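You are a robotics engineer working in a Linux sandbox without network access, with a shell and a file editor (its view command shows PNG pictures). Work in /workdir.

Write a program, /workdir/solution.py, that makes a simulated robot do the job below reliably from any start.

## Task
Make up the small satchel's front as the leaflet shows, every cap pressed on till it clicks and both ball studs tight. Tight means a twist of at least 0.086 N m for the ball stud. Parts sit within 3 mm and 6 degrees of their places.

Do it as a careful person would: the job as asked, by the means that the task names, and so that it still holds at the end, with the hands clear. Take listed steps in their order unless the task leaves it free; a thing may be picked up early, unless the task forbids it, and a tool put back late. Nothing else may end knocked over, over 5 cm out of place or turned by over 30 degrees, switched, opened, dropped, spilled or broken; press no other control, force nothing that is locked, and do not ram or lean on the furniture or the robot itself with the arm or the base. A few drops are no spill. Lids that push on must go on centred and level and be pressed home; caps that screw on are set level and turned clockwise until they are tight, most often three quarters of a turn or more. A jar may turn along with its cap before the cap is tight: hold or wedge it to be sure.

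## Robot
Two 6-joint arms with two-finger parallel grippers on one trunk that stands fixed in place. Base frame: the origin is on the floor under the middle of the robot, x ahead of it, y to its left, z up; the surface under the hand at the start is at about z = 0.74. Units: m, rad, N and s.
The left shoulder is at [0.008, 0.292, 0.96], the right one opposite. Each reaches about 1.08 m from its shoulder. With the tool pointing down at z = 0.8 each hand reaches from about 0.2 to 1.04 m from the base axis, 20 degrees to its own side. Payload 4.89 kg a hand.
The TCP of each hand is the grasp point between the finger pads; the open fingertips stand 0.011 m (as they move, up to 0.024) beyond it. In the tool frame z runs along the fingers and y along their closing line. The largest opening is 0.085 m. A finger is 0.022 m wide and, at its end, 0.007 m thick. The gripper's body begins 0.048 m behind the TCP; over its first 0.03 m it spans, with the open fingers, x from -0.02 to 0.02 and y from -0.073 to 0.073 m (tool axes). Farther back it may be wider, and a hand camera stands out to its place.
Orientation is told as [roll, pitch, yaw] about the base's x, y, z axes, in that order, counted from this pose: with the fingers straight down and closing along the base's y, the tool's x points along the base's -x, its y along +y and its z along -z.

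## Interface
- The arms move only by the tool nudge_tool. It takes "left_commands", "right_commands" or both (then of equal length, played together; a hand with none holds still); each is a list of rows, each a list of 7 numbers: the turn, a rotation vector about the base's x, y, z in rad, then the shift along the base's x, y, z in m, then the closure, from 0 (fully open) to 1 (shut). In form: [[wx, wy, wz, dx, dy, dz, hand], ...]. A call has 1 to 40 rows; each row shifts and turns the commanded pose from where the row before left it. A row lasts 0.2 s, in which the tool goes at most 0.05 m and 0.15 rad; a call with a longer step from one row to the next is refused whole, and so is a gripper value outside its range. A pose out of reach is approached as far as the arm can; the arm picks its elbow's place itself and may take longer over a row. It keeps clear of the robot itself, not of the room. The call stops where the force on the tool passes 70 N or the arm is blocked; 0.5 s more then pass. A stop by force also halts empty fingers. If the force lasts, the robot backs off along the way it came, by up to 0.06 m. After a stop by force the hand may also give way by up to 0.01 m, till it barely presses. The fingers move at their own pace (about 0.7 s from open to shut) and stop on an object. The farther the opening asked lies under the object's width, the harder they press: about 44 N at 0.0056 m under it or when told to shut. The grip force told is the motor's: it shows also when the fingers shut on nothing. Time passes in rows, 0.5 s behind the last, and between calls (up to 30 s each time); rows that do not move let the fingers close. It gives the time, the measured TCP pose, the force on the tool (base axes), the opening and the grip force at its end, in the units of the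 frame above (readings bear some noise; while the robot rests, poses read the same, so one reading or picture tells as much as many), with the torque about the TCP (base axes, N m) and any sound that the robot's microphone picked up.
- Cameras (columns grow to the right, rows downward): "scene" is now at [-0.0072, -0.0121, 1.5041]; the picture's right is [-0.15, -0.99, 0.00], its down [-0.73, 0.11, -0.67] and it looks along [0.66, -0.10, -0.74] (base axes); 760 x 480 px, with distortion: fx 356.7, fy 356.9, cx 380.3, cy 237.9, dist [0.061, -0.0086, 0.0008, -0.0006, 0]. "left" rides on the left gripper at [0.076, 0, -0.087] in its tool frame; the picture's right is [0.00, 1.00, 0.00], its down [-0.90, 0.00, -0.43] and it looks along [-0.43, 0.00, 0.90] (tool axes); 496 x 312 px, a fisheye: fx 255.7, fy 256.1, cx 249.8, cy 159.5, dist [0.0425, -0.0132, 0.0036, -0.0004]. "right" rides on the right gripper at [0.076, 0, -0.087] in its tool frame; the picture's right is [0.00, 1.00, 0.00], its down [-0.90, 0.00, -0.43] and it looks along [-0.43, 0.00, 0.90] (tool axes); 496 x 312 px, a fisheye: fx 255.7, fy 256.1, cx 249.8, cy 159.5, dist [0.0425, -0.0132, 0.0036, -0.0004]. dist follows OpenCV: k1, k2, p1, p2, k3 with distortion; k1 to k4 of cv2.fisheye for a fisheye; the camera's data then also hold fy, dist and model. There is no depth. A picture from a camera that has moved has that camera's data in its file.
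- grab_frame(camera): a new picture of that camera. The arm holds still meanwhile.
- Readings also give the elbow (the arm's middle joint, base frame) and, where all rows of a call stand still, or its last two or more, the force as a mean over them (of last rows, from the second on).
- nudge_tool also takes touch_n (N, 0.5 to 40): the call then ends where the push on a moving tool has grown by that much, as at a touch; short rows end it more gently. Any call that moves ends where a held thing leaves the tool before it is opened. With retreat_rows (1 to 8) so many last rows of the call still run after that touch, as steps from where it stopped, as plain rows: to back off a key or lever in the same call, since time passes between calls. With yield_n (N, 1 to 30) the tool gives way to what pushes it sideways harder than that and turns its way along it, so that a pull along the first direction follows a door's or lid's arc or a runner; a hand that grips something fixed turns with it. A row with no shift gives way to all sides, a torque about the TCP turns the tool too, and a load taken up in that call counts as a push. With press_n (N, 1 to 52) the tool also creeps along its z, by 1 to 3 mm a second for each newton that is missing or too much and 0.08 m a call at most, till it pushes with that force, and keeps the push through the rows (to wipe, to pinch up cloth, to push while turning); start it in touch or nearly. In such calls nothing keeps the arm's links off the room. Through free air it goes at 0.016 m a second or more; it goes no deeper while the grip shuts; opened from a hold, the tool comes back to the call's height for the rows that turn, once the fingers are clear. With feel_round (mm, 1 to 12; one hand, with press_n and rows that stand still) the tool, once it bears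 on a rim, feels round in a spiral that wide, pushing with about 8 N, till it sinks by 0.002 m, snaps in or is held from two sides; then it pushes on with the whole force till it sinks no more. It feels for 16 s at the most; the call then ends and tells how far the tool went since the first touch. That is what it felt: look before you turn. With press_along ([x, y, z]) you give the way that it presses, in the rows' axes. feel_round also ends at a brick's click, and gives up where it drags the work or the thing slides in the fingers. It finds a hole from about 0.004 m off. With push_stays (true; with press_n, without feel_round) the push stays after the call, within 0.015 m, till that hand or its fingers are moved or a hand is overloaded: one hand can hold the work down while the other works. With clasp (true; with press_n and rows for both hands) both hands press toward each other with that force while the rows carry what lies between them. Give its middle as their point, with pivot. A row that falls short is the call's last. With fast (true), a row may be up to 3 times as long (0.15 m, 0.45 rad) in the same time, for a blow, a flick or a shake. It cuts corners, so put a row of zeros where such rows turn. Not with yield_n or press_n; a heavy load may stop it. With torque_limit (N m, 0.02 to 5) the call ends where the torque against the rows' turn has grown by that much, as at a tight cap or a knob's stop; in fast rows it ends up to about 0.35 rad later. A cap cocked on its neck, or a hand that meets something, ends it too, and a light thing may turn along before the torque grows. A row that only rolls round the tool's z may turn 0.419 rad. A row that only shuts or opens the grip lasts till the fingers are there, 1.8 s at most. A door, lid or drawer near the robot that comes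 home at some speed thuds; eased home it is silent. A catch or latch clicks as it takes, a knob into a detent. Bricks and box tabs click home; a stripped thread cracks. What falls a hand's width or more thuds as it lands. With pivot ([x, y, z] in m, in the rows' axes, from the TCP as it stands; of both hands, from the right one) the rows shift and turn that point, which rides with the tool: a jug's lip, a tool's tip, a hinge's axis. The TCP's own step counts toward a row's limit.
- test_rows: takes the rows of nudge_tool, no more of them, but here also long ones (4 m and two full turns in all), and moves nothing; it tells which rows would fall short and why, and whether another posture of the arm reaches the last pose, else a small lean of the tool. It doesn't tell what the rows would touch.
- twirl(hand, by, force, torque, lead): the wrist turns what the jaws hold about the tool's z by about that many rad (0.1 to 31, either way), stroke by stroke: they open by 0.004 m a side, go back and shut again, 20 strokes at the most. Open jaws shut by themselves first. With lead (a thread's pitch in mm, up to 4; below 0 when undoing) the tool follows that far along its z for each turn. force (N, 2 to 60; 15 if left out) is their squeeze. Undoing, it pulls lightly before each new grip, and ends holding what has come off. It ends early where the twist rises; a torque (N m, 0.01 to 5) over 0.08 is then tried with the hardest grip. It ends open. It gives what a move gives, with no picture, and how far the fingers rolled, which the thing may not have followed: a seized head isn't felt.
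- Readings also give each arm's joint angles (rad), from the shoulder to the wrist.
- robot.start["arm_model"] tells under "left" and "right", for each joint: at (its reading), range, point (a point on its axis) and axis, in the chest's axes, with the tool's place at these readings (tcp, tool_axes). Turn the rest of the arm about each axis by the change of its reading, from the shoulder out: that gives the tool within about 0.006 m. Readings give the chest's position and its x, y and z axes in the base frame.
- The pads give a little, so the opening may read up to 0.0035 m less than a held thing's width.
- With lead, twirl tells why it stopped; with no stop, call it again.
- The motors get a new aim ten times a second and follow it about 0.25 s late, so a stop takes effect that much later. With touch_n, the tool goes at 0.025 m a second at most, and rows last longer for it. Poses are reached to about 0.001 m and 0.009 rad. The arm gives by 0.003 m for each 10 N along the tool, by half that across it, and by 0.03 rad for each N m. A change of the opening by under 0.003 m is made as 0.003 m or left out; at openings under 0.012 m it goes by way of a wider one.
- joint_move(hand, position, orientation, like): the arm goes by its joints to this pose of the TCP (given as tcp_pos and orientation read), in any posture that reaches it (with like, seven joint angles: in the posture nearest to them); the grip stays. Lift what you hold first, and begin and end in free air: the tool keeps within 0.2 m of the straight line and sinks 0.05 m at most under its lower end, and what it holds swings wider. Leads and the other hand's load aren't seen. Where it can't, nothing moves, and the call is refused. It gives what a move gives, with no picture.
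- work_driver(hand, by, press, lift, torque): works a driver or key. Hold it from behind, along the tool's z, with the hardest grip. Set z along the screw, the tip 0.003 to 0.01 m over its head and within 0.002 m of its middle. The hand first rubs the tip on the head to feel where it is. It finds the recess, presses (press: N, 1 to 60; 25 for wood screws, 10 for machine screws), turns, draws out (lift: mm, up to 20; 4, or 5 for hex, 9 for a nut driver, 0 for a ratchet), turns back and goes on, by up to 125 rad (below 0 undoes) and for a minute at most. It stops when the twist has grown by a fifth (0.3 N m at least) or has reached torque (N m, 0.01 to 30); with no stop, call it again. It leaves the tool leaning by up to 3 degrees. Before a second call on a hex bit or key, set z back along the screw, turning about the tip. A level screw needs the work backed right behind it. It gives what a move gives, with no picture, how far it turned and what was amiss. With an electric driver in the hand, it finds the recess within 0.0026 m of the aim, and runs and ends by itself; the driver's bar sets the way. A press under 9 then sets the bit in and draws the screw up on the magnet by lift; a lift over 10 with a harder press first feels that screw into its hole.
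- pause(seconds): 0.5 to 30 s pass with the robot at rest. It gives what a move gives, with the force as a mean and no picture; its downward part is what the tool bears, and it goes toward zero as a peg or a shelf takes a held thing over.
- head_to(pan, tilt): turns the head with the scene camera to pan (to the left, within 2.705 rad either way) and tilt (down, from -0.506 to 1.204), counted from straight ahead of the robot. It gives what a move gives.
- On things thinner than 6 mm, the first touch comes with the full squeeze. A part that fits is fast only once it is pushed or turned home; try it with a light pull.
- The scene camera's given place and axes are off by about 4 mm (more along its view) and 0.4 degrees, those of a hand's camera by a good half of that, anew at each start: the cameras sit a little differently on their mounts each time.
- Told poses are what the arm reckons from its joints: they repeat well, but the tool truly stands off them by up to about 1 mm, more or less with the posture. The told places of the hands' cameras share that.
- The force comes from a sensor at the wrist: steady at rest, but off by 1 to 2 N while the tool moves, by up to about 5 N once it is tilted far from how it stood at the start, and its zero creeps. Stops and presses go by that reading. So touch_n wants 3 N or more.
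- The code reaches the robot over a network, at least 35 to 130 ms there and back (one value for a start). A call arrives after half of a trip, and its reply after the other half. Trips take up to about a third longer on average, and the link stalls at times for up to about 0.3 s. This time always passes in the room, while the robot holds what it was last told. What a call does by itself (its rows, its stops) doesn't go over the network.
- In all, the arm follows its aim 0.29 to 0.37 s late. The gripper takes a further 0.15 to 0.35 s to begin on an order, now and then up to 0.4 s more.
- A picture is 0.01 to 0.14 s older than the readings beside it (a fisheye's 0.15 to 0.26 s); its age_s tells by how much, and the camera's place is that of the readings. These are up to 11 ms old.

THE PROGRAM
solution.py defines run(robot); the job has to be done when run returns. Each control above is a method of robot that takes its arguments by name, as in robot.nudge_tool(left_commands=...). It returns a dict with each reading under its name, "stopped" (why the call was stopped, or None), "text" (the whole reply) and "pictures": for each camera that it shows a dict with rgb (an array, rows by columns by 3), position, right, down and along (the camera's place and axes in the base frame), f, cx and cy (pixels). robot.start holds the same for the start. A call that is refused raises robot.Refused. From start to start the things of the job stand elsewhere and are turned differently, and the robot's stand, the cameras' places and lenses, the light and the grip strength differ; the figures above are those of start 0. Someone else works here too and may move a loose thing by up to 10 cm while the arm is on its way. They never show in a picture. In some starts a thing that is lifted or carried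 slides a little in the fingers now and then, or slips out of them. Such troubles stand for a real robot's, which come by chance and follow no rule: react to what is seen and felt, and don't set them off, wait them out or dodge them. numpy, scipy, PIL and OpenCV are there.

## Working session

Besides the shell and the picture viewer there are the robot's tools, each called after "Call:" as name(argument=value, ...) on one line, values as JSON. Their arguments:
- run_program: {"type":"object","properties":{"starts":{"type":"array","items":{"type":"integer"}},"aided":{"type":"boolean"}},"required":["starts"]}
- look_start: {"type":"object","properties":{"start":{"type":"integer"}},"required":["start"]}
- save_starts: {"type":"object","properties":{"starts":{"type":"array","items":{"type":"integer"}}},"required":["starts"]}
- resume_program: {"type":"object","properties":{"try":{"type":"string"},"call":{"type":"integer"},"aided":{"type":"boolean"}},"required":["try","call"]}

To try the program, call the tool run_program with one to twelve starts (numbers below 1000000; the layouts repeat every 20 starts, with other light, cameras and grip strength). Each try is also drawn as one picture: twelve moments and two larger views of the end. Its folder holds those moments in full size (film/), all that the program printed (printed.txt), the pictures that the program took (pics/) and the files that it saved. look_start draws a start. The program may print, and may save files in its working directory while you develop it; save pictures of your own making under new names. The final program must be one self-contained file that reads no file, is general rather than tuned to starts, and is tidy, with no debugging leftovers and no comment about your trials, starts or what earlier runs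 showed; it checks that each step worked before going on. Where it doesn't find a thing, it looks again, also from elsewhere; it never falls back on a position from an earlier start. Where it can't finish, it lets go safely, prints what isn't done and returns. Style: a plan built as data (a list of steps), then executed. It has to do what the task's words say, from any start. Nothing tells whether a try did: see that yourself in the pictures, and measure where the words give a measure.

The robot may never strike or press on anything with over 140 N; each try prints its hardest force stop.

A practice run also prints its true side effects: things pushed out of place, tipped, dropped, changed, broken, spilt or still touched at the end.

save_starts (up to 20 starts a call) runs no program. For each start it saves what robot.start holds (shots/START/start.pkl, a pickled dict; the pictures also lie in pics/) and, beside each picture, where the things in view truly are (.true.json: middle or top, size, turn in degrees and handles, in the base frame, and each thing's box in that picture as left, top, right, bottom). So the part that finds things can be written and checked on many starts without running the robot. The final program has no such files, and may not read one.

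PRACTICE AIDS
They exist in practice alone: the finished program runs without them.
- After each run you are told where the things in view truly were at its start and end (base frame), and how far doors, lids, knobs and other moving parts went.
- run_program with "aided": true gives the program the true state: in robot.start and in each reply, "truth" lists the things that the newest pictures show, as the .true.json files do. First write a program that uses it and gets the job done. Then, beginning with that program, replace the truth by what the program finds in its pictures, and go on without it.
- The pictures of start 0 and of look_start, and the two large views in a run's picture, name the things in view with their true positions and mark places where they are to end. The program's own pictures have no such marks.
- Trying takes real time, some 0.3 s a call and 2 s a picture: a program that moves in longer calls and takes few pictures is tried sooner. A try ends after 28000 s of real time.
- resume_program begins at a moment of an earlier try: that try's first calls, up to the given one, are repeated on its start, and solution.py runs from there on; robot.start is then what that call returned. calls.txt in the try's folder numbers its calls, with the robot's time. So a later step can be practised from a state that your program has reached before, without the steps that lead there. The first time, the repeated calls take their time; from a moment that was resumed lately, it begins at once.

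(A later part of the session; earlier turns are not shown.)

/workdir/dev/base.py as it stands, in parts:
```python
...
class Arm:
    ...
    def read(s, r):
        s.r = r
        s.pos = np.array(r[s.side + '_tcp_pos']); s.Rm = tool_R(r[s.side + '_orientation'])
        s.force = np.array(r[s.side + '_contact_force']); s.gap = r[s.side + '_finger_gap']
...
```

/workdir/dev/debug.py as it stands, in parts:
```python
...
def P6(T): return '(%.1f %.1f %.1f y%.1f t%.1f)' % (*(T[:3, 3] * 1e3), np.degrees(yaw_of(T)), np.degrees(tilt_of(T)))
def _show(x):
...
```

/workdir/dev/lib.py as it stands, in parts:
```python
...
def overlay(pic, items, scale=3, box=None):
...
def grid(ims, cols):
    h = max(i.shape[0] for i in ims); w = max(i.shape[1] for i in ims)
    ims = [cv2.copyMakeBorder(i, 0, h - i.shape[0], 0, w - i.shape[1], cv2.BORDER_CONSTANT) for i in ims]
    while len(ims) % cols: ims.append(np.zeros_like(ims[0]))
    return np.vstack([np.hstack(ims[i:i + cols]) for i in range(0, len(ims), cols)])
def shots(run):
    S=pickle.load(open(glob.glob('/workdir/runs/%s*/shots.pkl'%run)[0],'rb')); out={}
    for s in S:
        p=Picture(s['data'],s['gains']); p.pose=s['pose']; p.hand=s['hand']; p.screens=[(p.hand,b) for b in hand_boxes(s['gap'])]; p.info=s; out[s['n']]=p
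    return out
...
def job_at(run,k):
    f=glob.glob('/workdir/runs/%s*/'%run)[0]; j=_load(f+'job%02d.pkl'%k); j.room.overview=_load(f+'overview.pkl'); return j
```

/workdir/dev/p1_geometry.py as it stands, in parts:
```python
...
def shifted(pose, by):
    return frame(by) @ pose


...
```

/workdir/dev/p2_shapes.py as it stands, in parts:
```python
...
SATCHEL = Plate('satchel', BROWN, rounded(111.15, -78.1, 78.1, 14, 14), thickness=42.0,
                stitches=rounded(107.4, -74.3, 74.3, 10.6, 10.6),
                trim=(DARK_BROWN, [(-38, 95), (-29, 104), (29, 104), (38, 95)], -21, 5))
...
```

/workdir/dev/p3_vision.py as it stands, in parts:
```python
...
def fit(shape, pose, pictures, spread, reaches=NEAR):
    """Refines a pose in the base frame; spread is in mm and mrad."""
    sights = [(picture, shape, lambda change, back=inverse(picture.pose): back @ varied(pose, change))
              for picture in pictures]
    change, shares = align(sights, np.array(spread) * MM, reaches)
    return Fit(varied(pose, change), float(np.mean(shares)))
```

View /tmp/a.png

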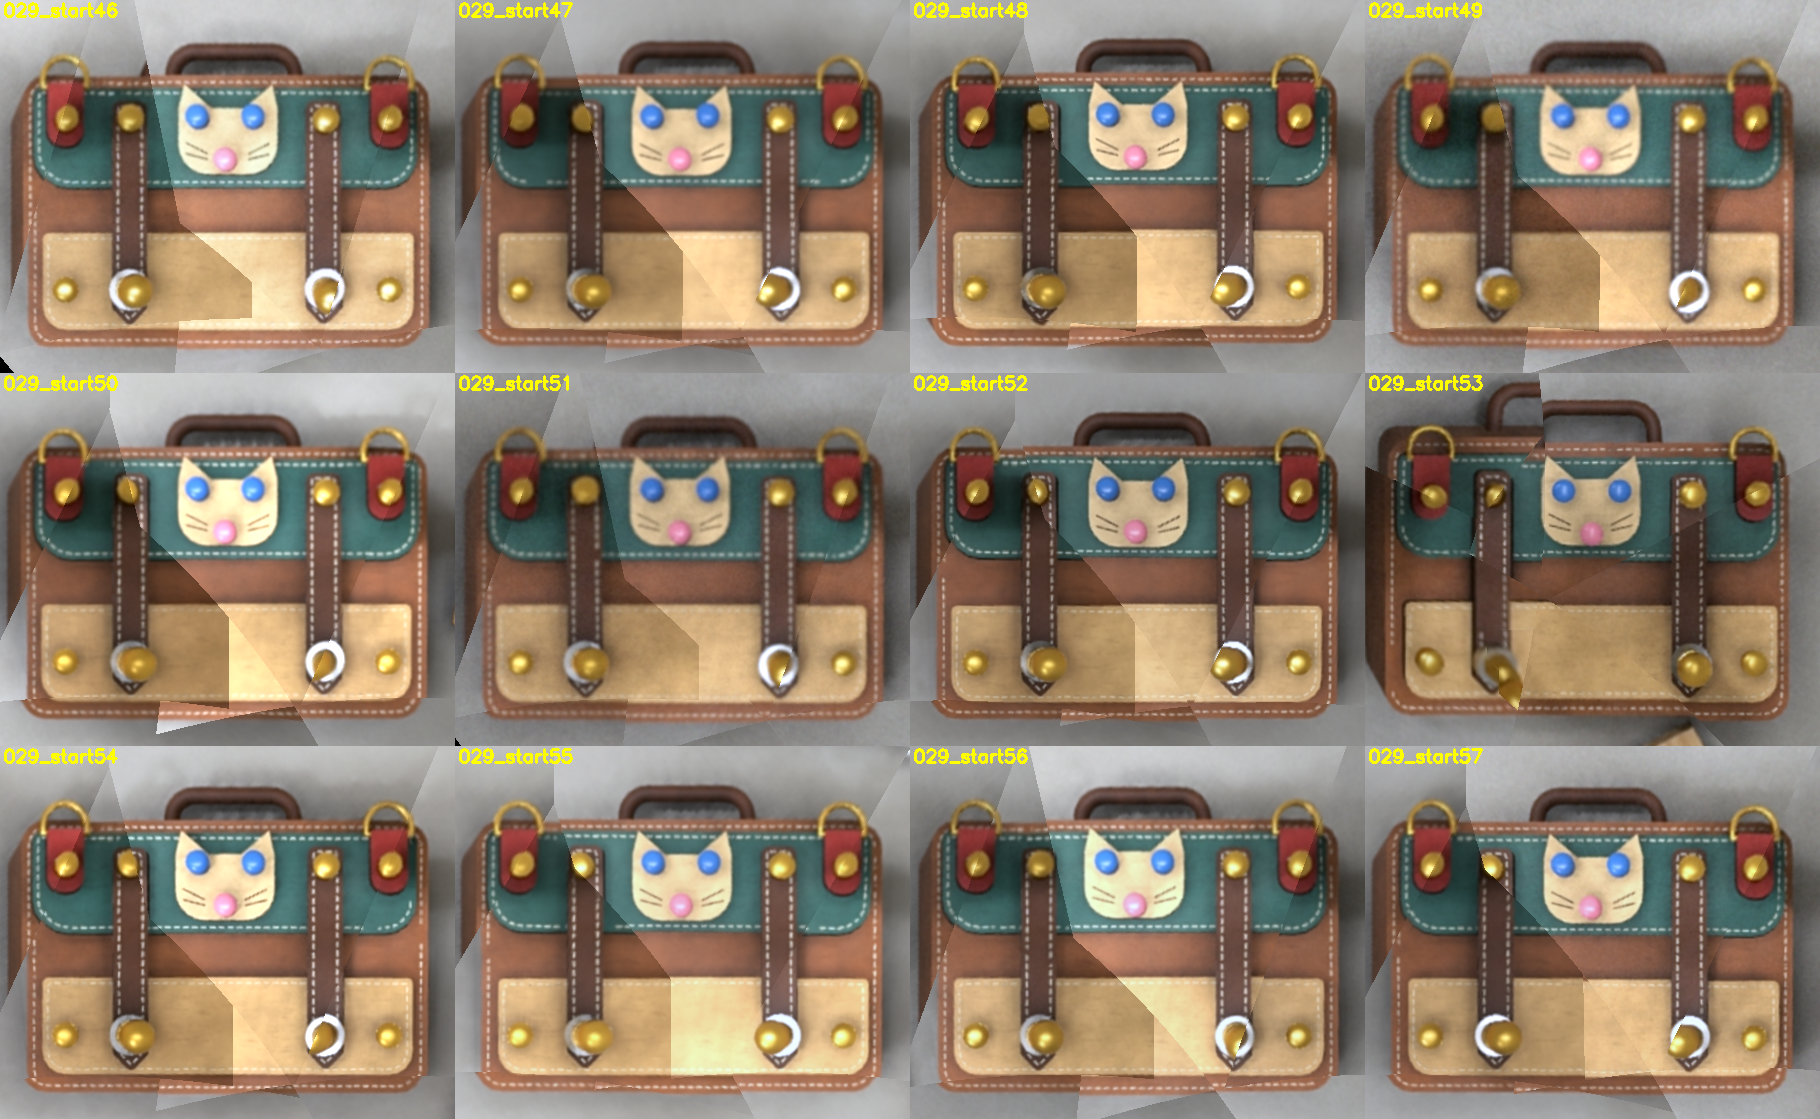

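View /workdir/runs/029_start53/film.png

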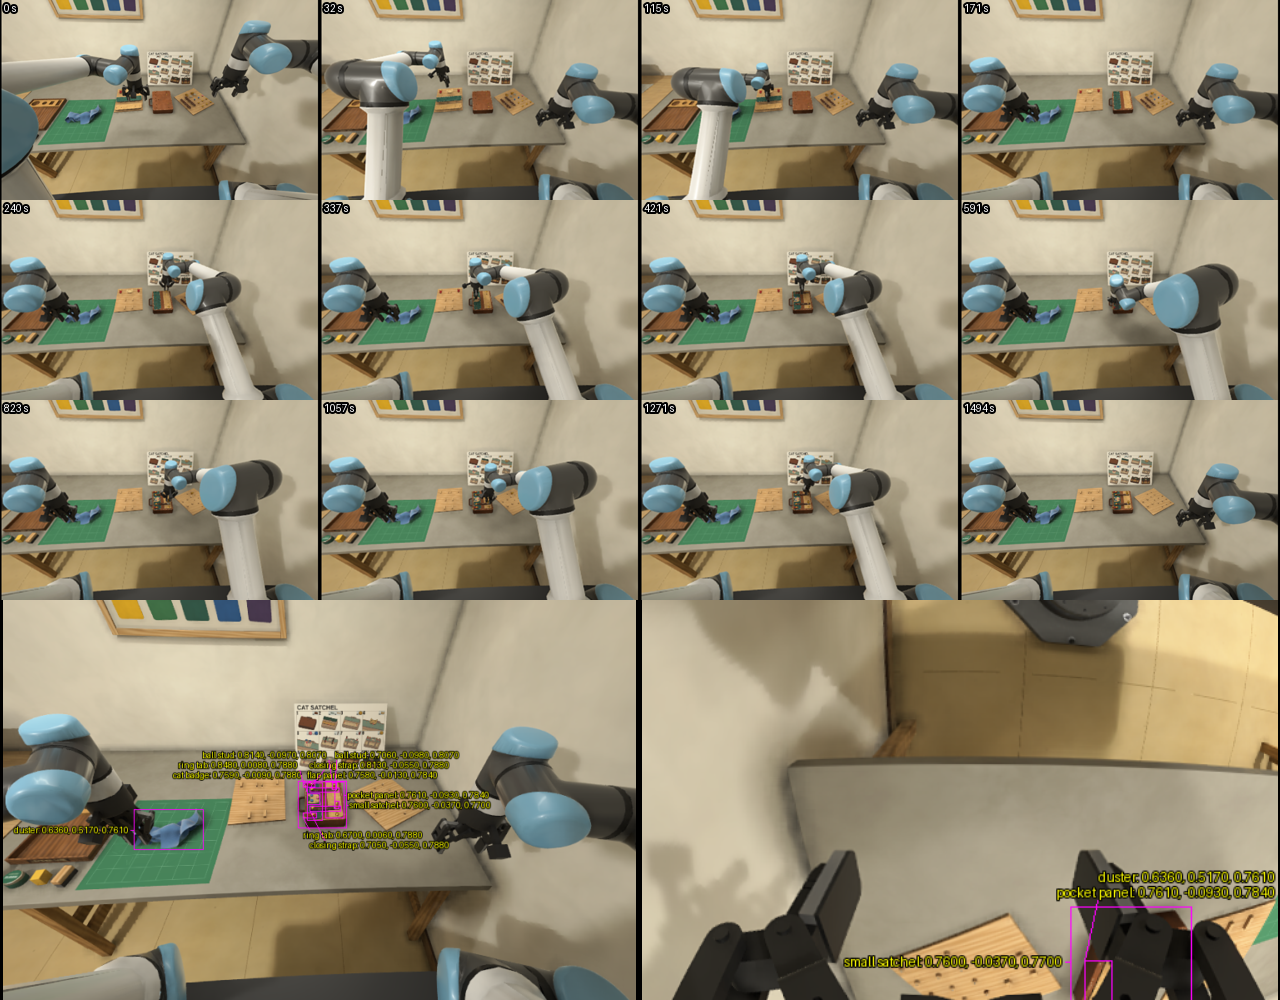

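```bash
cd /workdir; f(){ awk "/====== $2 /{f=1} /====== $3 /{f=0} f" runs/029_start$1/log.txt | cut -c1-200; }; echo 50; f 50 4 5 | head -70
```

```text
50
[  98  218.7 p25]  ====== 4 lay the cat badge at (0, 44.5) mm cpu 73 real 578
[  98  218.7 p25]  =choose Move left cat badge(749.4 259.0 761.0 y-83.5 t0.0) s0.61 c0.5 hand(750.4 259.2 776.6 y6.5 t0.0) -> (681.3 -40.0 805.6 y-1.0 t0.0) final cpu 74
[  98  218.7 p25]  pick Move left cat badge(749.4 259.0 761.0 y-83.5 t0.0) s0.61 c0.5 hand(750.4 259.2 776.6 y6.5 t0.0) -> (681.3 -40.0 805.6 y-1.0 t0.0) final
[ 101  225.0 p26]   judged in spotted cat badge(749.1 259.7 761.7 y-83.6 t0.0) s0.72 col 1.00 d [-0.36  0.63  0.71 -0.   -0.   -2.2 ]
[ 103  228.7 p26]   =feel 0.3 xy [ 0.44 -0.22] F[ 0.   0.1 -0.4] (4,)
[ 104  230.4 p26]   =set_gap asked 49.7 gap 54.0 grip 18 F[-0.2  0.3  0.1]
[ 105  231.9 p26]  put_on lay the cat badge at (0, 44.5) mm (-0.0 44.5 8.0 y0.0 t0.0)
[ 108  236.4 p27]    judged in check_load cat badge(681.2 -40.3 810.6 y-91.1 t0.6) s0.68 col 0.95 d [ 0.34 -0.43  0.39 -9.96 -3.86  0.65]
[ 108  236.4 p27]    judged in check_load cat badge(681.1 -40.3 810.7 y-91.3 t0.9) s0.69 col 0.95 d [  0.28  -0.43   0.49 -16.64  -2.53  -2.36]
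[ 108  236.4 p27]   =check_load gap 54.0 grip 19 load (-1.0 0.0 -15.6 y-90.0 t0.4)
[ 108  236.4 p27]   =check_satchel True (633.0 -38.2 782.0 y-91.3 t0.0)
[ 110  237.9 p28]    judged in check_load cat badge(677.1 -39.3 809.5 y-91.3 t0.4) s0.67 col 0.94 d [-0.06 -0.01  0.04 -5.37  2.58 -1.78]
[ 110  237.9 p28]    judged in check_load cat badge(677.1 -39.3 809.5 y-91.3 t0.5) s0.66 col 0.94 d [-0.07 -0.01  0.05 -8.19  3.86 -3.27]
[ 110  237.9 p28]   =check_load gap 54.0 grip 18 load (-1.1 0.0 -15.5 y-90.1 t0.6)
[ 110  237.9 p28]   =check_satchel True (632.9 -38.1 782.0 y-91.3 t0.0)
[ 111  240.5 p28]   =feel 10.3 xy [-0.14 -0.16] F[-0.2  0.6  0.1] (4,)
[ 112  241.8 p28]   =feel 10.2 xy [ 0.06 -0.26] F[-0.7  0.5  1. ] (7,)
[ 114  243.2 p29]    judged in check_load cat badge(677.4 -39.3 810.0 y-91.7 t0.4) s0.66 col 0.94 d [ 0.    0.   -0.01 -1.64  0.99 -0.61]
[ 114  243.2 p29]    judged in check_load cat badge(677.4 -39.3 810.0 y-91.7 t0.4) s0.66 col 0.94 d [ 0.    0.   -0.01 -2.45  1.42 -1.01]
[ 114  243.2 p29]   =check_load gap 54.0 grip 19 load (-1.1 0.0 -15.6 y-90.1 t0.7)
[ 114  243.2 p29]   =check_satchel True (632.5 -38.2 782.0 y-91.3 t0.0)
[ 120  253.6 p29]   =feel 10.5 xy [ 0.68 -0.07] F[-0.3  0.4 -0.5] (4,)
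[ 121  255.0 p29]   =feel 10.5 xy [ 0.58 -0.07] F[-0.5  0.6  0.2] (7,)
[ 123  256.3 p30]    judged in check_load cat badge(676.3 -39.3 809.3 y-91.2 t0.1) s0.67 col 0.94 d [-0.02 -0.    0.12 -1.03 -2.18  0.04]
[ 123  256.3 p30]    judged in check_load cat badge(676.3 -39.3 809.3 y-91.2 t0.1) s0.67 col 0.94 d [-0.03 -0.    0.14 -1.19 -2.42 -0.  ]
[ 123  256.3 p30]   =check_load gap 54.0 grip 18 load (-1.1 0.0 -15.4 y-90.1 t0.8)
[ 123  256.3 p30]   =check_satchel True (632.6 -38.3 782.0 y-91.3 t0.0)
[ 125  260.5 p30]   =feel 10.5 xy [0.55 0.04] F[0.  0.2 0.2] (4,)
[ 126  261.9 p30]   =feel 10.5 xy [ 0.15 -0.06] F[0.4 0.4 0. ] (7,)
[ 126  261.9 p30]  !! put_on Trouble the cat badge does not go over its posts
[ 126  261.9 p30]  set_down (431.4 -49.5 744.6 y-90.0 t0.0)
[ 129  268.6 p30]   =feel 5.4 xy [0.24 0.13] F[-0.1  0.5 -0.1] ()
[ 130  270.1 p30]   =set_gap asked 85.0 gap 85.2 grip 0 F[ 0.   0.4 -0.4]
[ 131  271.4 p30]   inspect cat badge(431.4 -49.5 744.6 y-90.0 t0.0) s1.00
[ 137  279.2 p33]    =strays cpu 79
          cat badge(432.1 -49.7 744.0 y-89.8 t0.0) s0.80
          cat badge(432.1 -49.7 740.0 y-89.8 t180.0) s0.50
[ 137  279.2 p33]  =choose Move left cat badge(432.1 -49.7 744.0 y-89.8 t0.0) s0.80 c1.5 hand(433.1 -49.7 759.6 y0.2 t0.0) -> (678.0 -39.3 805.6 y-1.3 t0.0) final cpu 79
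[ 137  279.2 p33]  pick Move left cat badge(432.1 -49.7 744.0 y-89.8 t0.0) s0.80 c1.5 hand(433.1 -49.7 759.6 y0.2 t0.0) -> (678.0 -39.3 805.6 y-1.3 t0.0) final
[ 140  285.3 p34]   judged in spotted cat badge(431.8 -49.2 744.5 y-89.8 t0.0) s0.87 col 0.99 d [-0.27  0.51  0.54 -0.   -0.   -0.31]
[ 143  290.3 p34]   =feel 0.2 xy [0.81 0.21] F[ 0.3  0.3 -0.2] (4,)
[ 144  292.0 p34]   =set_gap asked 49.7 gap 54.0 grip 18 F[-0.5  0.6  2.4]
[ 145  293.5 p34]  put_on lay the cat badge at (0, 44.5) mm (0.0 44.5 8.0 y0.0 t0.0)
[ 147  296.7 p35]    judged in check_load cat badge(676.8 -38.8 809.8 y-91.6 t0.1) s0.69 col 0.96 d [-0.55  0.43  0.08 -2.64 -5.13 -6.97]
[ 147  296.7 p35]    judged in check_load cat badge(676.8 -38.8 809.8 y-91.7 t0.2) s0.69 col 0.96 d [-0.53  0.43  0.06 -4.84 -6.57 -8.03]
[ 147  296.7 p35]   =check_load gap 54.0 grip 18 load (-1.8 0.0 -16.2 y-90.1 t0.6)
[ 147  296.7 p35]   =check_satchel True (632.5 -38.4 782.0 y-91.3 t0.0)
[ 153  306.9 p35]   =feel 10.5 xy [ 0.51 -0.83] F[-0.3  0.5 -0.2] (4,)
[ 154  308.3 p35]   =feel 10.5 xy [ 0.11 -0.63] F[ 0.5  0.6 -0.2] (7,)
[ 156  309.6 p36]    judged in check_load cat badge(677.1 -38.8 809.9 y-91.2 t0.3) s0.66 col 0.92 d [ 0.    0.    0.01 -1.36 -1.81 -0.81]
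[ 156  309.6 p36]    judged in check_load cat badge(677.1 -38.8 809.9 y-91.2 t0.3) s0.66 col 0.92 d [ 0.01  0.   -0.   -1.81 -2.35 -0.93]
[ 156  309.6 p36]   =check_load gap 54.0 grip 18 load (-1.8 0.0 -16.2 y-90.1 t0.7)
[ 156  309.6 p36]   =check_satchel True (632.4 -38.3 782.0 y-91.3 t0.0)
[ 162  319.7 p36]   =feel 10.4 xy [ 0.22 -0.39] F[0.1 1.1 0.3] (4,)
[ 163  321.1 p36]   =feel 10.4 xy [ 0.72 -0.79] F[-0.3  1.1  0.3] (7,)
[ 165  322.4 p37]    judged in check_load cat badge(675.5 -38.6 809.8 y-91.2 t0.4) s0.62 col 0.93 d [-0.   -0.01  0.   -0.8   0.28 -0.53]
[ 165  322.4 p37]    judged in check_load cat badge(675.5 -38.6 809.8 y-91.2 t0.4) s0.62 col 0.93 d [-0.01 -0.01  0.01 -1.08  0.53 -0.63]
[ 165  322.4 p37]   =check_load gap 54.0 grip 18 load (-1.8 -0.0 -16.2 y-90.2 t0.7)
[ 165  322.4 p37]   =check_satchel True (632.3 -38.0 782.0 y-91.3 t0.0)
[ 171  332.7 p37]   =feel 10.3 xy [-0.2  -0.38] F[0.3 0.6 0.4] (4,)
[ 172  334.1 p37]   =feel 10.3 xy [-0.2  -0.38] F[0.1 0.9 0.7] (7,)
[ 172  334.1 p37]  !! put_on Trouble the cat badge does not go over its posts
[ 172  334.1 p37]  set_down (431.4 -49.5 744.6 y-90.0 t0.0)
[ 175  340.7 p37]   =feel 4.2 xy [ 0.73 -0.16] F[-0.1  1.1  0.3] ()
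[ 176  342.4 p37]   =set_gap asked 85.0 gap 85.2 grip 0 F[-0.1  0.6 -0.6]
[ 177  343.9 p37]   inspect cat badge(431.4 -49.5 744.6 y-90.0 t0.0) s1.00
[ 183  351.8 p40]    =strays cpu 85
          cat badge(432.6 -50.2 744.0 y-89.8 t0.0) s0.84
          cat badge(432.6 -50.2 740.0 y-89.8 t180.0) s0.51
[ 183  351.8 p40]  =choose Move left cat badge(432.6 -50.2 744.0 y-89.8 t0.0) s0.84 c0.0 hand(433.6 -50.2 759.6 y0.2 t0.0) -> (677.8 -39.1 805.6 y-1.3 t0.0) final cpu 85
```

```bash
cd /workdir; f(){ awk "/====== $2 /{f=1} /====== $3 /{f=0} f" runs/029_start$1/log.txt | cut -c1-200; }; echo 49; f 49 20 22 | grep -v "=check_sat\|=set_gap" | head -120
```

```text
49
[ 348  676.2 p71]  ====== 20 screw the ball stud at (-54.1, -44.1) mm cpu 111 real 1281
[ 348  676.2 p71]  inspect ball stud(832.6 -397.1 755.0 y-0.0 t0.0) s0.59
[ 354  687.2 p74]   =strays cpu 126
          ball stud(833.6 -399.4 752.9 y124.5 t9.3) s0.46
[ 354  687.2 p74]  inspect ball stud(810.5 -323.2 756.2 y-63.7 t90.0) s0.37
[ 360  710.4 p77]   =strays cpu 141
          ball stud(807.0 -324.8 756.2 y-62.3 t90.0) s0.49
[ 360  710.4 p77]  =choose Move right ball stud(833.6 -399.4 752.9 y124.5 t9.3) s0.46 c0.3 hand(831.9 -395.5 779.1 y-70.3 t9.3) -> (616.8 19.2 820.6 y-3.1 t0.0) final cpu 143
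[ 360  710.4 p77]  pick Move right ball stud(833.6 -399.4 752.9 y124.5 t9.3) s0.46 c0.3 hand(831.9 -395.5 779.1 y-70.3 t9.3) -> (616.8 19.2 820.6 y-3.1 t0.0) final
[ 362  731.3 p78]   judged in spotted ball stud(833.7 -401.2 753.1 y124.5 t9.3) s0.46 col 1.00 d [ 0.04 -1.77  0.15  0.    0.   -0.31]
[ 364  735.0 p78]   =feel -0.1 xy [ 0.22 -0.3 ] F[ 0.4 -0.5  0.9] (4,)
[ 366  738.8 p78]  put_on screw the ball stud at (-54.1, -44.1) mm (-54.1 -44.1 12.0 y-75.0 t0.0)
[ 369  744.3 p79]    judged in check_load ball stud(617.9 19.2 807.7 y-168.1 t0.1) s0.24 col 1.00 d [ 1.2  -0.41  0.04  0.    0.   -0.  ]
[ 369  744.3 p79]    judged in check_load ball stud(615.2 19.5 807.4 y-168.1 t0.1) s0.34 col 0.99 d [-1.47 -0.1  -0.2  -0.   -0.   -0.  ]
[ 369  744.3 p79]   =check_load gap 16.4 grip 21 load (-2.0 -0.2 -26.7 y-165.0 t0.5)
[ 371  748.5 p79]   =feel 4.5 xy [ 0.5  -0.22] F[ 0.8 -0.4  0.8] (4,)
[ 374  754.4 p79]  screw_tight screw the ball stud at (-54.1, -44.1) mm ball stud(616.6 19.0 794.0 y-93.2 t0.0) s1.00
[ 378  764.6 p79]      > twirl [] the jaws are shut, and hold nothing {'fingers rolled': 0.0, 'strokes': 0}
[ 382  772.1 p79]      > twirl [] the jaws are shut, and hold nothing {'fingers rolled': 0.0, 'strokes': 0}
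[ 384  775.8 p79]      > twirl [] the jaws are shut, and hold nothing {'fingers rolled': 0.0, 'strokes': 0}
[ 386  780.5 p79]      > twirl [] the jaws are shut, and hold nothing {'fingers rolled': 0.0, 'strokes': 0}
[ 388  784.3 p79]      > twirl [] the jaws are shut, and hold nothing {'fingers rolled': 0.0, 'strokes': 0}
[ 390  789.0 p79]      > twirl [] the jaws are shut, and hold nothing {'fingers rolled': 0.0, 'strokes': 0}
[ 395  797.4 p79]      > twirl [] the jaws are shut, and hold nothing {'fingers rolled': 0.0, 'strokes': 0}
[ 397  801.4 p79]      > twirl [] the jaws are shut, and hold nothing {'fingers rolled': 0.0, 'strokes': 0}
[ 399  806.1 p79]      > twirl [] the jaws are shut, and hold nothing {'fingers rolled': 0.0, 'strokes': 0}
[ 405  817.1 p79]      > twirl [] the jaws are shut, and hold nothing {'fingers rolled': 0.0, 'strokes': 0}
[ 406  818.7 p79]  !! screw_tight Trouble the ball stud does not get tight
[ 408  821.4 p79]  search ball stud [616.06  18.72 854.36]
[ 414  829.2 p82]   =strays cpu 163
          ball stud(667.7 27.0 789.9 y93.0 t85.2) s0.38
[ 414  829.2 p82]   inspect ball stud(667.7 27.0 789.9 y93.0 t85.2) s0.38
[ 420  853.7 p85]    =strays cpu 172
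          ball stud(667.3 27.0 790.2 y90.7 t90.0) s0.48
[ 420  853.7 p85]  =choose Move right ball stud(807.0 -324.8 756.2 y-62.3 t90.0) s0.49 c29.9 hand(806.0 -340.1 775.5 y27.7 t0.0) -> (450.5 -49.5 767.5 y-0.0 t0.0) STAGE lean 0 part(458.5 -36.3 748.2 y
[ 420  853.7 p85]  pick Move right ball stud(807.0 -324.8 756.2 y-62.3 t90.0) s0.49 c29.9 hand(806.0 -340.1 775.5 y27.7 t0.0) -> (450.5 -49.5 767.5 y-0.0 t0.0) STAGE lean 0 part(458.5 -36.3 748.2 y-90
[ 422  868.3 p86]   judged in spotted ball stud(807.4 -324.1 756.2 y-62.7 t90.0) s0.50 col 1.00 d [ 0.38  0.67 -0.08 -0.   -0.   -6.95]
[ 424  871.9 p86]   =feel -0.1 xy [ 0.44 -0.28] F[ 0.4 -0.6  0.2] (4,)
[ 426  875.9 p86]  set_down (458.5 -36.3 748.2 y-90.0 t90.0)
[ 429  883.6 p86]   =feel 3.8 xy [-0.61  0.81] F[ 0.5 -0.1  1.3] ()
[ 431  887.1 p86]   inspect ball stud(458.5 -36.3 748.2 y-90.0 t90.0) s1.00
[ 437  895.1 p89]    =strays cpu 188
          ball stud(457.4 -36.3 748.2 y-90.0 t90.0) s0.47
[ 437  895.1 p89]  =choose Move right ball stud(457.4 -36.3 748.2 y-90.0 t90.0) s0.47 c12.1 hand(457.4 -57.4 767.2 y90.0 t15.0) -> (463.4 -31.2 761.2 y75.0 t75.0) STAGE lean -15 part(458.5 -49.5 740.0
[ 437  895.1 p89]  pick Move right ball stud(457.4 -36.3 748.2 y-90.0 t90.0) s0.47 c12.1 hand(457.4 -57.4 767.2 y90.0 t15.0) -> (463.4 -31.2 761.2 y75.0 t75.0) STAGE lean -15 part(458.5 -49.5 740.0 y-
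[ 440  916.9 p90]   judged in spotted ball stud(457.3 -36.1 747.7 y-88.9 t90.0) s0.57 col 1.00 d [-0.13  0.19 -0.56 -0.    0.   18.56]
[ 442  920.6 p90]   =feel 0.1 xy [-0.08  0.31] F[ 0.1 -0.6 -0.3] (4,)
[ 444  924.6 p90]  set_down (458.5 -49.5 740.0 y-105.0 t0.0)
[ 447  931.2 p90]   =feel 14.3 xy [ 0.24 -0.19] F[2.2 1.3 1.8] ()
[ 449  934.8 p90]   inspect ball stud(458.5 -49.5 740.0 y-105.0 t0.0) s1.00
[ 455  943.7 p93]    =strays cpu 195
          ball stud(459.6 -49.6 740.0 y-0.0 t0.0) s0.60
[ 455  943.7 p93]  =choose Move right ball stud(459.6 -49.6 740.0 y-0.0 t0.0) s0.60 c0.0 hand(459.6 -49.6 766.6 y-0.0 t0.0) -> (616.6 19.0 820.6 y-3.2 t0.0) final cpu 196
[ 455  943.7 p93]  pick Move right ball stud(459.6 -49.6 740.0 y-0.0 t0.0) s0.60 c0.0 hand(459.6 -49.6 766.6 y-0.0 t0.0) -> (616.6 19.0 820.6 y-3.2 t0.0) final
[ 458  950.1 p94]   judged in spotted ball stud(460.0 -50.0 739.6 y-0.0 t0.0) s0.68 col 1.00 d [ 0.34 -0.38 -0.41 -0.   -0.   -0.  ]
[ 460  953.6 p94]   =feel 0.6 xy [ 0.77 -0.65] F[ 0.2 -0.9  0.5] (4,)
[ 462  957.4 p94]  put_on screw the ball stud at (-54.1, -44.1) mm (-54.1 -44.1 12.0 y90.0 t0.0)
[ 465  961.4 p95]    judged in check_load ball stud(616.8 19.1 807.4 y-3.0 t0.1) s0.49 col 1.00 d [ 0.16 -0.66 -0.01  0.   -0.   -0.  ]
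[ 465  961.4 p95]    judged in check_load ball stud(616.8 19.1 807.5 y-3.0 t0.1) s0.49 col 1.00 d [ 0.18 -0.66  0.09  0.    0.    0.  ]
[ 465  961.4 p95]   =check_load gap 16.4 grip 20 load (-0.5 -0.1 -27.2 y-0.0 t0.3)
[ 466  963.8 p95]   =feel 5.0 xy [-0.29  0.36] F[ 0.4 -0.6  0.6] (4,)
[ 469  969.7 p95]  screw_tight screw the ball stud at (-54.1, -44.1) mm ball stud(616.9 18.8 794.0 y-93.1 t0.0) s1.00
[ 477 1025.1 p95]      > twirl []  {'fingers rolled': 12.008, 'strokes': 5}
[ 480 1073.6 p95]      > twirl []  {'fingers rolled': 12.008, 'strokes': 5}
[ 485 1125.8 p95]      > twirl []  {'fingers rolled': 12.008, 'strokes': 5}
[ 491 1168.4 p95]      > twirl [] it turns too hard, or the strokes slip, at about 0.15 N m {'fingers rolled': 4.433, 'strokes': 4}
[ 496 1206.5 p95]      > twirl [] it turns too hard, or the strokes slip, at about 0.15 N m {'fingers rolled': 3.089, 'strokes': 4}
[ 497 1208.2 p95]  confirm screw the ball stud at (-54.1, -44.1) mm
[ 498 1208.2 p96]   judged in confirm ball stud(618.0 19.2 793.5 y-93.2 t0.0) s0.53 col 1.00 d [ 0.18 -0.03 -0.49 -0.   -0.    0.  ]
[ 498 1208.2 p96]  ====== 21 screw the ball stud at (54.1, -44.1) mm cpu 198 real 2422
[ 498 1208.2 p96]  =choose Drag right ball stud(667.3 27.0 790.2 y90.7 t90.0) s0.48 c0.0 hand(667.1 40.1 822.5 y-3.2 t0.0) way [ 2.26 39.94  0.  ] cpu 199
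[ 498 1208.2 p96]  drag Drag right ball stud(667.3 27.0 790.2 y90.7 t90.0) s0.48 c0.0 hand(667.1 40.1 822.5 y-3.2 t0.0) way [ 2.26 39.94  0.  ]
[ 501 1216.4 p96]   =feel 8.6 xy [ 0.22 -0.09] F[ 0.3 -0.3  1.7] ()
[ 503 1220.7 p96]   refind_satchel
[ 513 1235.3 p101]   inspect ball stud(669.5 66.9 790.2 y90.7 t90.0) s0.48
[ 519 1242.9 p104]    =strays cpu 209
          ball stud(659.3 26.7 790.2 y92.7 t90.0) s0.57
[ 519 1242.9 p104]  =choose Drag right ball stud(659.3 26.7 790.2 y92.7 t90.0) s0.57 c0.0 hand(658.6 39.9 822.5 y-3.2 t0.0) way [12.51 37.99  0.  ] cpu 209
[ 519 1242.9 p104]  drag Drag right ball stud(659.3 26.7 790.2 y92.7 t90.0) s0.57 c0.0 hand(658.6 39.9 822.5 y-3.2 t0.0) way [12.51 37.99  0.  ]
[ 521 1254.8 p104]   =feel 9.0 xy [-0.45  0.31] F[-0.4 -0.6  1.5] ()
[ 523 1259.5 p104]   refind_satchel
[ 533 1274.5 p109]   inspect ball stud(671.8 64.7 790.2 y92.7 t90.0) s0.57
[ 539 1282.1 p112]    =strays cpu 219
          ball stud(666.8 26.7 790.2 y98.3 t90.0) s0.56
[ 539 1282.1 p112]  =choose Drag right ball stud(666.8 26.7 790.2 y98.3 t90.0) s0.56 c0.1 hand(664.8 39.7 822.5 y41.8 t0.0) way [12.48 38.    0.  ] cpu 220
[ 539 1282.1 p112]  drag Drag right ball stud(666.8 26.7 790.2 y98.3 t90.0) s0.56 c0.1 hand(664.8 39.7 822.5 y41.8 t0.0) way [12.48 38.    0.  ]
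[ 541 1293.2 p112]   =feel 8.3 xy [0.23 0.13] F[ 0.1 -0.8  1.4] ()
[ 543 1297.8 p112]   refind_satchel
[ 553 1311.0 p117]   inspect ball stud(679.2 64.7 790.2 y98.3 t90.0) s0.56
[ 559 1319.0 p120]    =strays cpu 228
          ball stud(668.8 117.8 746.3 y8.4 t53.4) s0.60
[ 559 1319.0 p120]  =choose Move right ball stud(668.8 117.8 746.3 y8.4 t53.4) s0.60 c12.1 hand(669.9 123.4 774.2 y-100.1 t21.6) -> (463.4 -31.2 761.2 y75.0 t75.0) STAGE lean -15 part(458.5 -49.5 740.
[ 559 1319.0 p120]  pick Move right ball stud(668.8 117.8 746.3 y8.4 t53.4) s0.60 c12.1 hand(669.9 123.4 774.2 y-100.1 t21.6) -> (463.4 -31.2 761.2 y75.0 t75.0) STAGE lean -15 part(458.5 -49.5 740.0 y
[ 561 1330.9 p121]   judged in spotted ball stud(668.6 117.7 746.4 y8.2 t53.4) s0.71 col 1.00 d [-0.24 -0.15  0.04 -0.    0.   -2.63]
[ 563 1334.7 p121]   =feel -0.2 xy [ 0.11 -0.49] F[-0.2 -0.8  0.2] (4,)
[ 565 1338.7 p121]  set_down (458.5 -49.5 740.0 y176.3 t0.0)
[ 568 1348.2 p121]   =feel 14.0 xy [ 0.39 -0.13] F[2.7 0.6 7.9] ()
[ 570 1351.5 p121]   inspect ball stud(458.5 -49.5 740.0 y176.3 t0.0) s1.00
[ 576 1360.5 p124]    =strays cpu 233
          ball stud(460.6 -49.1 740.0 y0.0 t0.0) s0.57
[ 576 1360.5 p124]  =choose Move right ball stud(460.6 -49.1 740.0 y0.0 t0.0) s0.57 c0.0 hand(460.6 -49.1 766.6 y0.0 t0.0) -> (611.2 -88.7 820.6 y-3.2 t0.0) final cpu 233
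[ 576 1360.5 p124]  pick Move right ball stud(460.6 -49.1 740.0 y0.0 t0.0) s0.57 c0.0 hand(460.6 -49.1 766.6 y0.0 t0.0) -> (611.2 -88.7 820.6 y-3.2 t0.0) final
[ 579 1366.0 p125]   judged in spotted ball stud(460.8 -49.6 739.6 y-0.0 t0.0) s0.69 col 1.00 d [ 0.28 -0.43 -0.42 -0.   -0.   -0.  ]
[ 581 1369.5 p125]   =feel -0.1 xy [-0.08  0.13] F[ 0.1 -0.3  0.7] (4,)
[ 583 1373.4 p125]  put_on screw the ball stud at (54.1, -44.1) mm (54.1 -44.1 12.0 y90.0 t0.0)
[ 586 1377.5 p126]    judged in check_load ball stud(610.1 -88.1 806.9 y-3.6 t0.3) s0.38 col 1.00 d [-0.02  0.56 -0.03  0.   -0.   -0.  ]
[ 586 1377.5 p126]    judged in check_load ball stud(610.2 -88.2 806.7 y-3.6 t0.3) s0.39 col 1.00 d [ 0.11  0.49 -0.23  0.   -0.   -0.  ]
[ 586 1377.5 p126]   =check_load gap 16.4 grip 21 load (0.0 0.4 -26.5 y0.1 t0.1)
[ 589 1383.0 p126]   =feel 4.7 xy [ 0.13 -0.03] F[-0.3 -0.2  1. ] (4,)
[ 592 1388.7 p126]  screw_tight screw the ball stud at (54.1, -44.1) mm ball stud(611.3 -88.4 794.0 y-93.3 t0.0) s1.00
[ 596 1437.6 p126]      > twirl []  {'fingers rolled': 12.008, 'strokes': 5}
[ 603 1492.3 p126]      > twirl []  {'fingers rolled': 12.008, 'strokes': 5}
[ 606 1541.1 p126]      > twirl []  {'fingers rolled': 12.008, 'strokes': 5}
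[ 610 1580.9 p126]      > twirl [] it turns too hard, or the strokes slip, at about 0.13 N m {'fingers rolled': 4.608, 'strokes': 4}
[ 612 1617.9 p126]      > twirl [] it turns too hard, or the strokes slip, at about 0.12 N m {'fingers rolled': 5.236, 'strokes': 4}
[ 613 1619.5 p126]  confirm screw the ball stud at (54.1, -44.1) mm
[ 614 1619.5 p127]   judged in confirm ball stud(609.6 -88.5 793.2 y-93.5 t0.0) s0.43 col 1.00 d [-0.42  0.18 -0.79 -0.    0.    0.  ]
```

```bash
cd /workdir; f(){ awk "/====== $2 /{f=1} /====== $3 /{f=0} f" runs/029_start$1/log.txt | cut -c1-200; }; f 50 4 5 | tail -n +70 | grep -E "feel (10|[0-3]\.).*\(4|confirm|choose|!!" | cut -c1-170 | tail -32; grep calibrate runs/029_start50/log.txt; f 50 0 2 | grep -E "feel|check_sat|confirm"; echo; grep -c "=feel [0-9.]* .*(7,)" runs/029_*/log.txt
```

```text
[ 183  351.8 p40]  =choose Move left cat badge(432.6 -50.2 744.0 y-89.8 t0.0) s0.84 c0.0 hand(433.6 -50.2 759.6 y0.2 t0.0) -> (677.8 -39.1 805.6 y-1.3 t0.0) final cpu 85
[ 198  378.8 p42]   =feel 10.8 xy [ 0.03 -0.13] F[ 0.2  0.4 -0.2] (4,)
[ 202  384.1 p43]   =feel 10.4 xy [-0.29  0.27] F[-0.2  0.6 -0.5] (4,)
[ 210  395.4 p44]   =feel 10.6 xy [-0.03 -0.18] F[ 0.   0.9 -0.4] (4,)
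[ 211  396.8 p44]  !! put_on Trouble the cat badge does not go over its posts
[ 222  414.1 p47]  =choose Move left cat badge(431.5 -50.4 744.0 y-90.1 t0.0) s0.78 c0.0 hand(432.5 -50.4 759.6 y-0.1 t0.0) -> (677.6 -39.4 805.6 y-1.3 t0.0) final cpu 90
[ 229  427.0 p48]   =feel 0.3 xy [0.35 0.35] F[ 0.   0.7 -0.3] (4,)
[ 236  438.6 p49]   =feel 10.5 xy [0.03 0.12] F[-0.1  0.9 -0.4] (4,)
[ 245  451.5 p50]   =feel 10.6 xy [-0.02 -0.03] F[ 0.2  0.6 -0.1] (4,)
[ 255  466.0 p51]  !! put_on Trouble the cat badge does not go over its posts
[ 266  483.5 p54]  =choose Move left cat badge(432.5 -49.5 744.0 y-89.9 t0.0) s0.83 c1.5 hand(433.5 -49.5 759.6 y0.1 t0.0) -> (677.8 -39.3 805.6 y-1.3 t0.0) final cpu 95
[ 271  493.4 p55]   =feel 0.0 xy [-0.48  0.39] F[ 0.1  0.5 -0.7] (4,)
[ 276  502.4 p56]   =feel 10.3 xy [0.24 0.27] F[ 0.   1.3 -0.4] (4,)
[ 282  510.8 p57]   =feel 10.1 xy [-0.23 -0.09] F[-0.2  1.1  0.2] (4,)
[ 291  523.7 p58]   =feel 10.1 xy [-0.5 -0. ] F[ 0.1  0.6 -0.2] (4,)
[ 292  525.1 p58]  !! put_on Trouble the cat badge does not go over its posts
[ 303  542.8 p61]  =choose Move left cat badge(432.3 -50.0 744.0 y-89.8 t0.0) s0.78 c0.7 hand(424.3 -50.0 759.6 y0.2 t0.0) -> (668.5 -38.9 805.6 y-1.3 t0.0) final cpu 100
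[ 308  552.8 p62]   =feel 0.2 xy [-0.17 -0.05] F[ 0.9  0.9 -0.8] (4,)
[ 316  565.7 p64]   =feel 1.2 xy [ 0.31 -0.58] F[0.3 0.9 0.2] (4,)
[ 318  568.7 p64]  confirm lay the cat badge at (0, 44.5) mm
[ 319  568.7 p65]   judged in confirm cat badge(679.3 -39.9 791.0 y-91.2 t0.4) s0.79 col 0.99 d [ 0.06 -0.56  0.99 -6.19 -2.11  3.16]
[   9   17.2 p4]  =calibrate left mount [ 0.68  1.1   1.86 -1.74 -1.9  -3.43] rise 2.1 sat (635.6 -38.7 782.0 y-91.2 t0.0)
[  22   68.3 p10]  =calibrate right mount [ 1.58  0.49 -4.85 -1.68  1.03 -3.41] rise -0.2 sat (635.6 -39.3 782.0 y-91.1 t0.0)
[  32  109.5 p14]   =feel -0.3 xy [-0.21  0.4 ] F[0.1 0.1 0.8] (4,)
[  36  115.7 p15]   =check_satchel True (634.4 -38.3 782.0 y-91.1 t0.0)
[  42  126.7 p15]   =feel 1.9 xy [ 0.04 -0.33] F[0.8 0.6 1.2] (4,)
[  44  129.8 p15]  confirm lay the flap panel at (0, 42.1) mm
[  45  129.8 p16]   =check_satchel True (635.1 -39.1 782.0 y-91.1 t0.0)
[  45  129.8 p16]   judged in confirm flap panel(676.4 -39.5 786.6 y-91.1 t0.1) s0.78 col 0.98 d [-0.76  0.46  0.6   0.38  2.44  0.48]
[  51  139.1 p17]   =feel -0.2 xy [ 0.12 -0.37] F[0.3 0.4 0.8] (4,)
[  55  145.2 p18]   =check_satchel True (635.4 -38.9 782.0 y-91.0 t0.0)
[  61  156.2 p18]   =feel 1.7 xy [0.31 0.04] F[-0.1 -0.1  1.2] (4,)
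[  63  159.2 p18]  confirm lay the pocket panel at (0, -40.1) mm
[  64  159.2 p19]   =check_satchel True (635.5 -39.2 782.0 y-91.1 t0.0)
[  64  159.2 p19]   judged in confirm pocket panel(595.8 -38.4 786.4 y-91.1 t0.2) s0.81 col 0.99 d [ 0.41  0.1   0.42  3.21  0.87 -0.21]

runs/029_start46/log.txt:0
runs/029_start47/log.txt:4
runs/029_start48/log.txt:0
runs/029_start49/log.txt:0
runs/029_start50/log.txt:15
runs/029_start51/log.txt:0
runs/029_start52/log.txt:2
runs/029_start53/log.txt:0
runs/029_start54/log.txt:0
runs/029_start55/log.txt:0
runs/029_start56/log.txt:0
runs/029_start57/log.txt:1
```

```bash
cd /workdir; for s in 46 47 48 49 50 51 52 53 54 55 56 57; do echo -n "$s: "; awk '/======/{k=$0; sub(/.*====== /,"",k); split(k,a," "); step=a[1]} /=feel.*\(7,\)/{x=$0; sub(/.*=feel /,"",x); split(x,b," "); printf "s%s:%s ", step, b[1]}' runs/029_start$s/log.txt; echo; done; f(){ awk "/====== $2 /{f=1} /====== $3 /{f=0} f" runs/029_start$1/log.txt | cut -c1-200; }; f 47 20 22 | grep -v "=set_gap\|twirl" | grep -B22 -A6 "!! put_on" | cut -c1-180
```

```text
46: 
47: s11:2.8 s21:8.8 s21:10.3 s21:10.1 
48: 
49: 
50: s4:10.2 s4:10.5 s4:10.5 s4:10.5 s4:10.4 s4:10.3 s4:10.8 s4:10.4 s4:10.5 s4:10.5 s4:10.7 s4:9.7 s4:10.2 s4:10.1 s4:10.1 
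51: 
52: s0:1.6 s10:3.1 
53: 
54: 
55: 
56: 
57: s11:1.5 
[ 477 1082.7 p97]  pick Move right ball stud(503.1 -50.3 740.0 y-0.0 t0.0) s0.65 c0.0 hand(503.1 -50.3 766.6 y-0.0 t0.0) -> (660.3 -88.8 820.6 y-0.3 t0.0) final
[ 480 1087.6 p98]   judged in spotted ball stud(503.3 -49.9 739.9 y0.0 t0.0) s0.74 col 1.00 d [ 0.23  0.37 -0.07 -0.    0.    0.  ]
[ 482 1091.3 p98]   =feel 0.4 xy [-0.63 -0.08] F[0.  0.2 0.7] (4,)
[ 484 1094.6 p98]  put_on screw the ball stud at (54.1, -44.1) mm (54.1 -44.1 12.0 y90.0 t0.0)
[ 487 1098.6 p99]    judged in check_load ball stud(659.0 -88.9 809.0 y-0.4 t0.2) s0.15 col 0.63 d [-1.11 -0.47  0.01 -0.    0.   -0.  ]
[ 487 1098.6 p99]    judged in check_load ball stud(658.8 -90.8 808.9 y-0.4 t0.2) s0.21 col 0.64 d [-1.32 -2.36 -0.14 -0.   -0.   -0.  ]
[ 487 1098.6 p99]   =check_load gap 16.7 grip 16 load (-0.5 -0.2 -27.0 y-0.3 t0.2)
[ 487 1098.6 p99]   =check_satchel True (704.5 -34.4 782.0 y-90.2 t0.0)
[ 491 1105.1 p99]   =feel 12.1 xy [-0.5  -0.37] F[-0.3 -0.1  0.3] (4,)
[ 492 1106.6 p99]   =feel 8.8 xy [-0.5   0.03] F[ 0.7  0.5 -4.2] (7,)
[ 494 1107.8 p100]    judged in check_load ball stud(658.4 -88.1 809.3 y-0.5 t0.3) s0.50 col 1.00 d [-2.09  0.03 -0.14  0.   -0.   -0.  ]
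[ 494 1107.8 p100]    judged in check_load ball stud(658.8 -88.0 808.6 y-0.5 t0.3) s0.60 col 1.00 d [-1.7   0.18 -0.8  -0.   -0.    0.  ]
[ 494 1107.8 p100]   =check_load gap 16.4 grip 15 load (-2.2 -0.1 -27.8 y-0.3 t0.2)
[ 494 1107.8 p100]   =check_satchel True (704.6 -34.1 782.0 y-90.4 t0.0)
[ 500 1117.5 p100]   =feel 10.4 xy [-0.14  0.53] F[-0.3 -0.3  1.8] (4,)
[ 501 1118.9 p100]   =feel 10.3 xy [-0.24  0.73] F[-0.2  0.   2.8] (7,)
[ 503 1120.1 p101]    judged in check_load ball stud(660.5 -88.5 806.7 y-0.4 t0.3) s0.62 col 1.00 d [-0.11  0.15 -0.1  -0.   -0.    0.  ]
[ 503 1120.1 p101]    judged in check_load ball stud(660.8 -88.6 806.3 y-0.4 t0.3) s0.64 col 1.00 d [ 0.17  0.12 -0.52 -0.   -0.    0.  ]
[ 503 1120.1 p101]   =check_load gap 16.4 grip 16 load (-2.3 0.1 -27.9 y-0.3 t0.2)
[ 503 1120.1 p101]   =check_satchel True (704.4 -34.3 782.0 y-90.4 t0.0)
[ 509 1129.8 p101]   =feel 10.1 xy [ 0.42 -0.  ] F[-1.  -0.3  1.7] (4,)
[ 510 1131.2 p101]   =feel 10.1 xy [0.12 0.1 ] F[-0.7 -0.2  2.5] (7,)
[ 510 1131.2 p101]  !! put_on Trouble the ball stud does not go over its posts
[ 510 1131.2 p101]  set_down (503.5 -49.5 740.0 y-0.0 t0.0)
[ 513 1137.2 p101]   =feel 7.0 xy [-0.1   0.49] F[-0.4  0.2  2.8] ()
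[ 515 1140.9 p101]   inspect ball stud(503.5 -49.5 740.0 y-0.0 t0.0) s1.00
[ 521 1149.0 p104]    =strays cpu 171
          ball stud(505.0 -48.8 740.0 y0.0 t0.0) s0.71
[ 521 1149.0 p104]  =choose Move right ball stud(505.0 -48.8 740.0 y0.0 t0.0) s0.71 c0.0 hand(505.0 -48.8 766.6 y0.0 t0.0) -> (660.0 -88.1 820.6 y-0.4 t0.0) final cpu 171
```

```bash
cd /workdir; export OMP_NUM_THREADS=1; grep -n "check_satchel" runs/029_start50/log.txt | awk '{print $3,$4,$7,$8,$9}' | sed -n '3,40p' | tr '\n' ';'; cat > /tmp/v.py <<'EOF'
exec(open('/workdir/dev/lib.py').read())
S=shots('029_start50'); j=job_at('029_start50',4); j5=job_at('029_start50',5)
p=S[28]; 
a=fit(SATCHEL,shifted(j.room.satchel,(-0.003,0,0)),[p],[2,2,.3,0,0,10]); b=fit(SATCHEL,j.room.satchel,[p],[2,2,.3,0,0,10])
print(_show(a),_show(b),P6(j.room.satchel),P6(j5.room.satchel))
cv2.imwrite('/tmp/a.png',grid([overlay(p,[(SATCHEL,a.pose)],3),overlay(S[65],[(SATCHEL,j5.room.satchel)],3)],1))
EOF
python3 /tmp/v.py
```

```text
145.2 p18] (635.4 -38.9 782.0;159.2 p19] (635.5 -39.2 782.0;177.7 p21] (635.6 -39.3 782.0;192.9 p22] (635.4 -39.4 782.0;210.7 p24] (635.8 -38.9 782.0;218.7 p25] (635.8 -39.1 782.0;236.4 p27] (633.0 -38.2 782.0;237.9 p28] (632.9 -38.1 782.0;243.2 p29] (632.5 -38.2 782.0;256.3 p30] (632.6 -38.3 782.0;296.7 p35] (632.5 -38.4 782.0;309.6 p36] (632.4 -38.3 782.0;322.4 p37] (632.3 -38.0 782.0;368.6 p42] (632.6 -38.5 782.0;381.5 p43] (632.7 -38.2 782.0;386.8 p44] (632.1 -38.4 782.0;434.5 p49] (632.2 -38.3 782.0;441.3 p50] (632.5 -38.1 782.0;454.2 p51] (632.3 -38.3 782.0;499.8 p56] (632.5 -38.0 782.0;505.1 p57] (631.9 -38.0 782.0;513.5 p58] (632.0 -38.1 782.0;559.1 p63] (635.1 -38.5 782.0;560.7 p64] (635.3 -38.3 782.0;568.7 p65] (634.7 -38.3 782.0;589.2 p67] (635.2 -39.3 782.0;598.8 p68] (635.3 -39.2 782.0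;614.2 p70] (634.7 -39.0 782.0;623.8 p71] (634.7 -39.0 782.0;639.8 p73] (634.6 -39.2 782.0;650.9 p74] (634.7 -38.9 782.0;666.3 p76] (634.8 -39.1 782.0;680.5 p77] (635.0 -39.2 782.0;695.9 p79] (635.1 -38.8 782.0;704.1 p80] (635.0 -38.8 782.0;722.2 p82] (634.6 -38.1 782.0;736.8 p83] (634.5 -38.2 782.0;751.9 p85] (634.9 -37.5 782.0;Fit(633.0 -38.1 782.1 y-91.3 t0.0) sh0.45 Fit(636.6 -38.2 782.1 y-91.3 t0.0) sh0.46 (635.8 -39.1 782.0 y-91.0 t0.0) (634.7 -38.3 782.0 y-91.3 t0.0)
```

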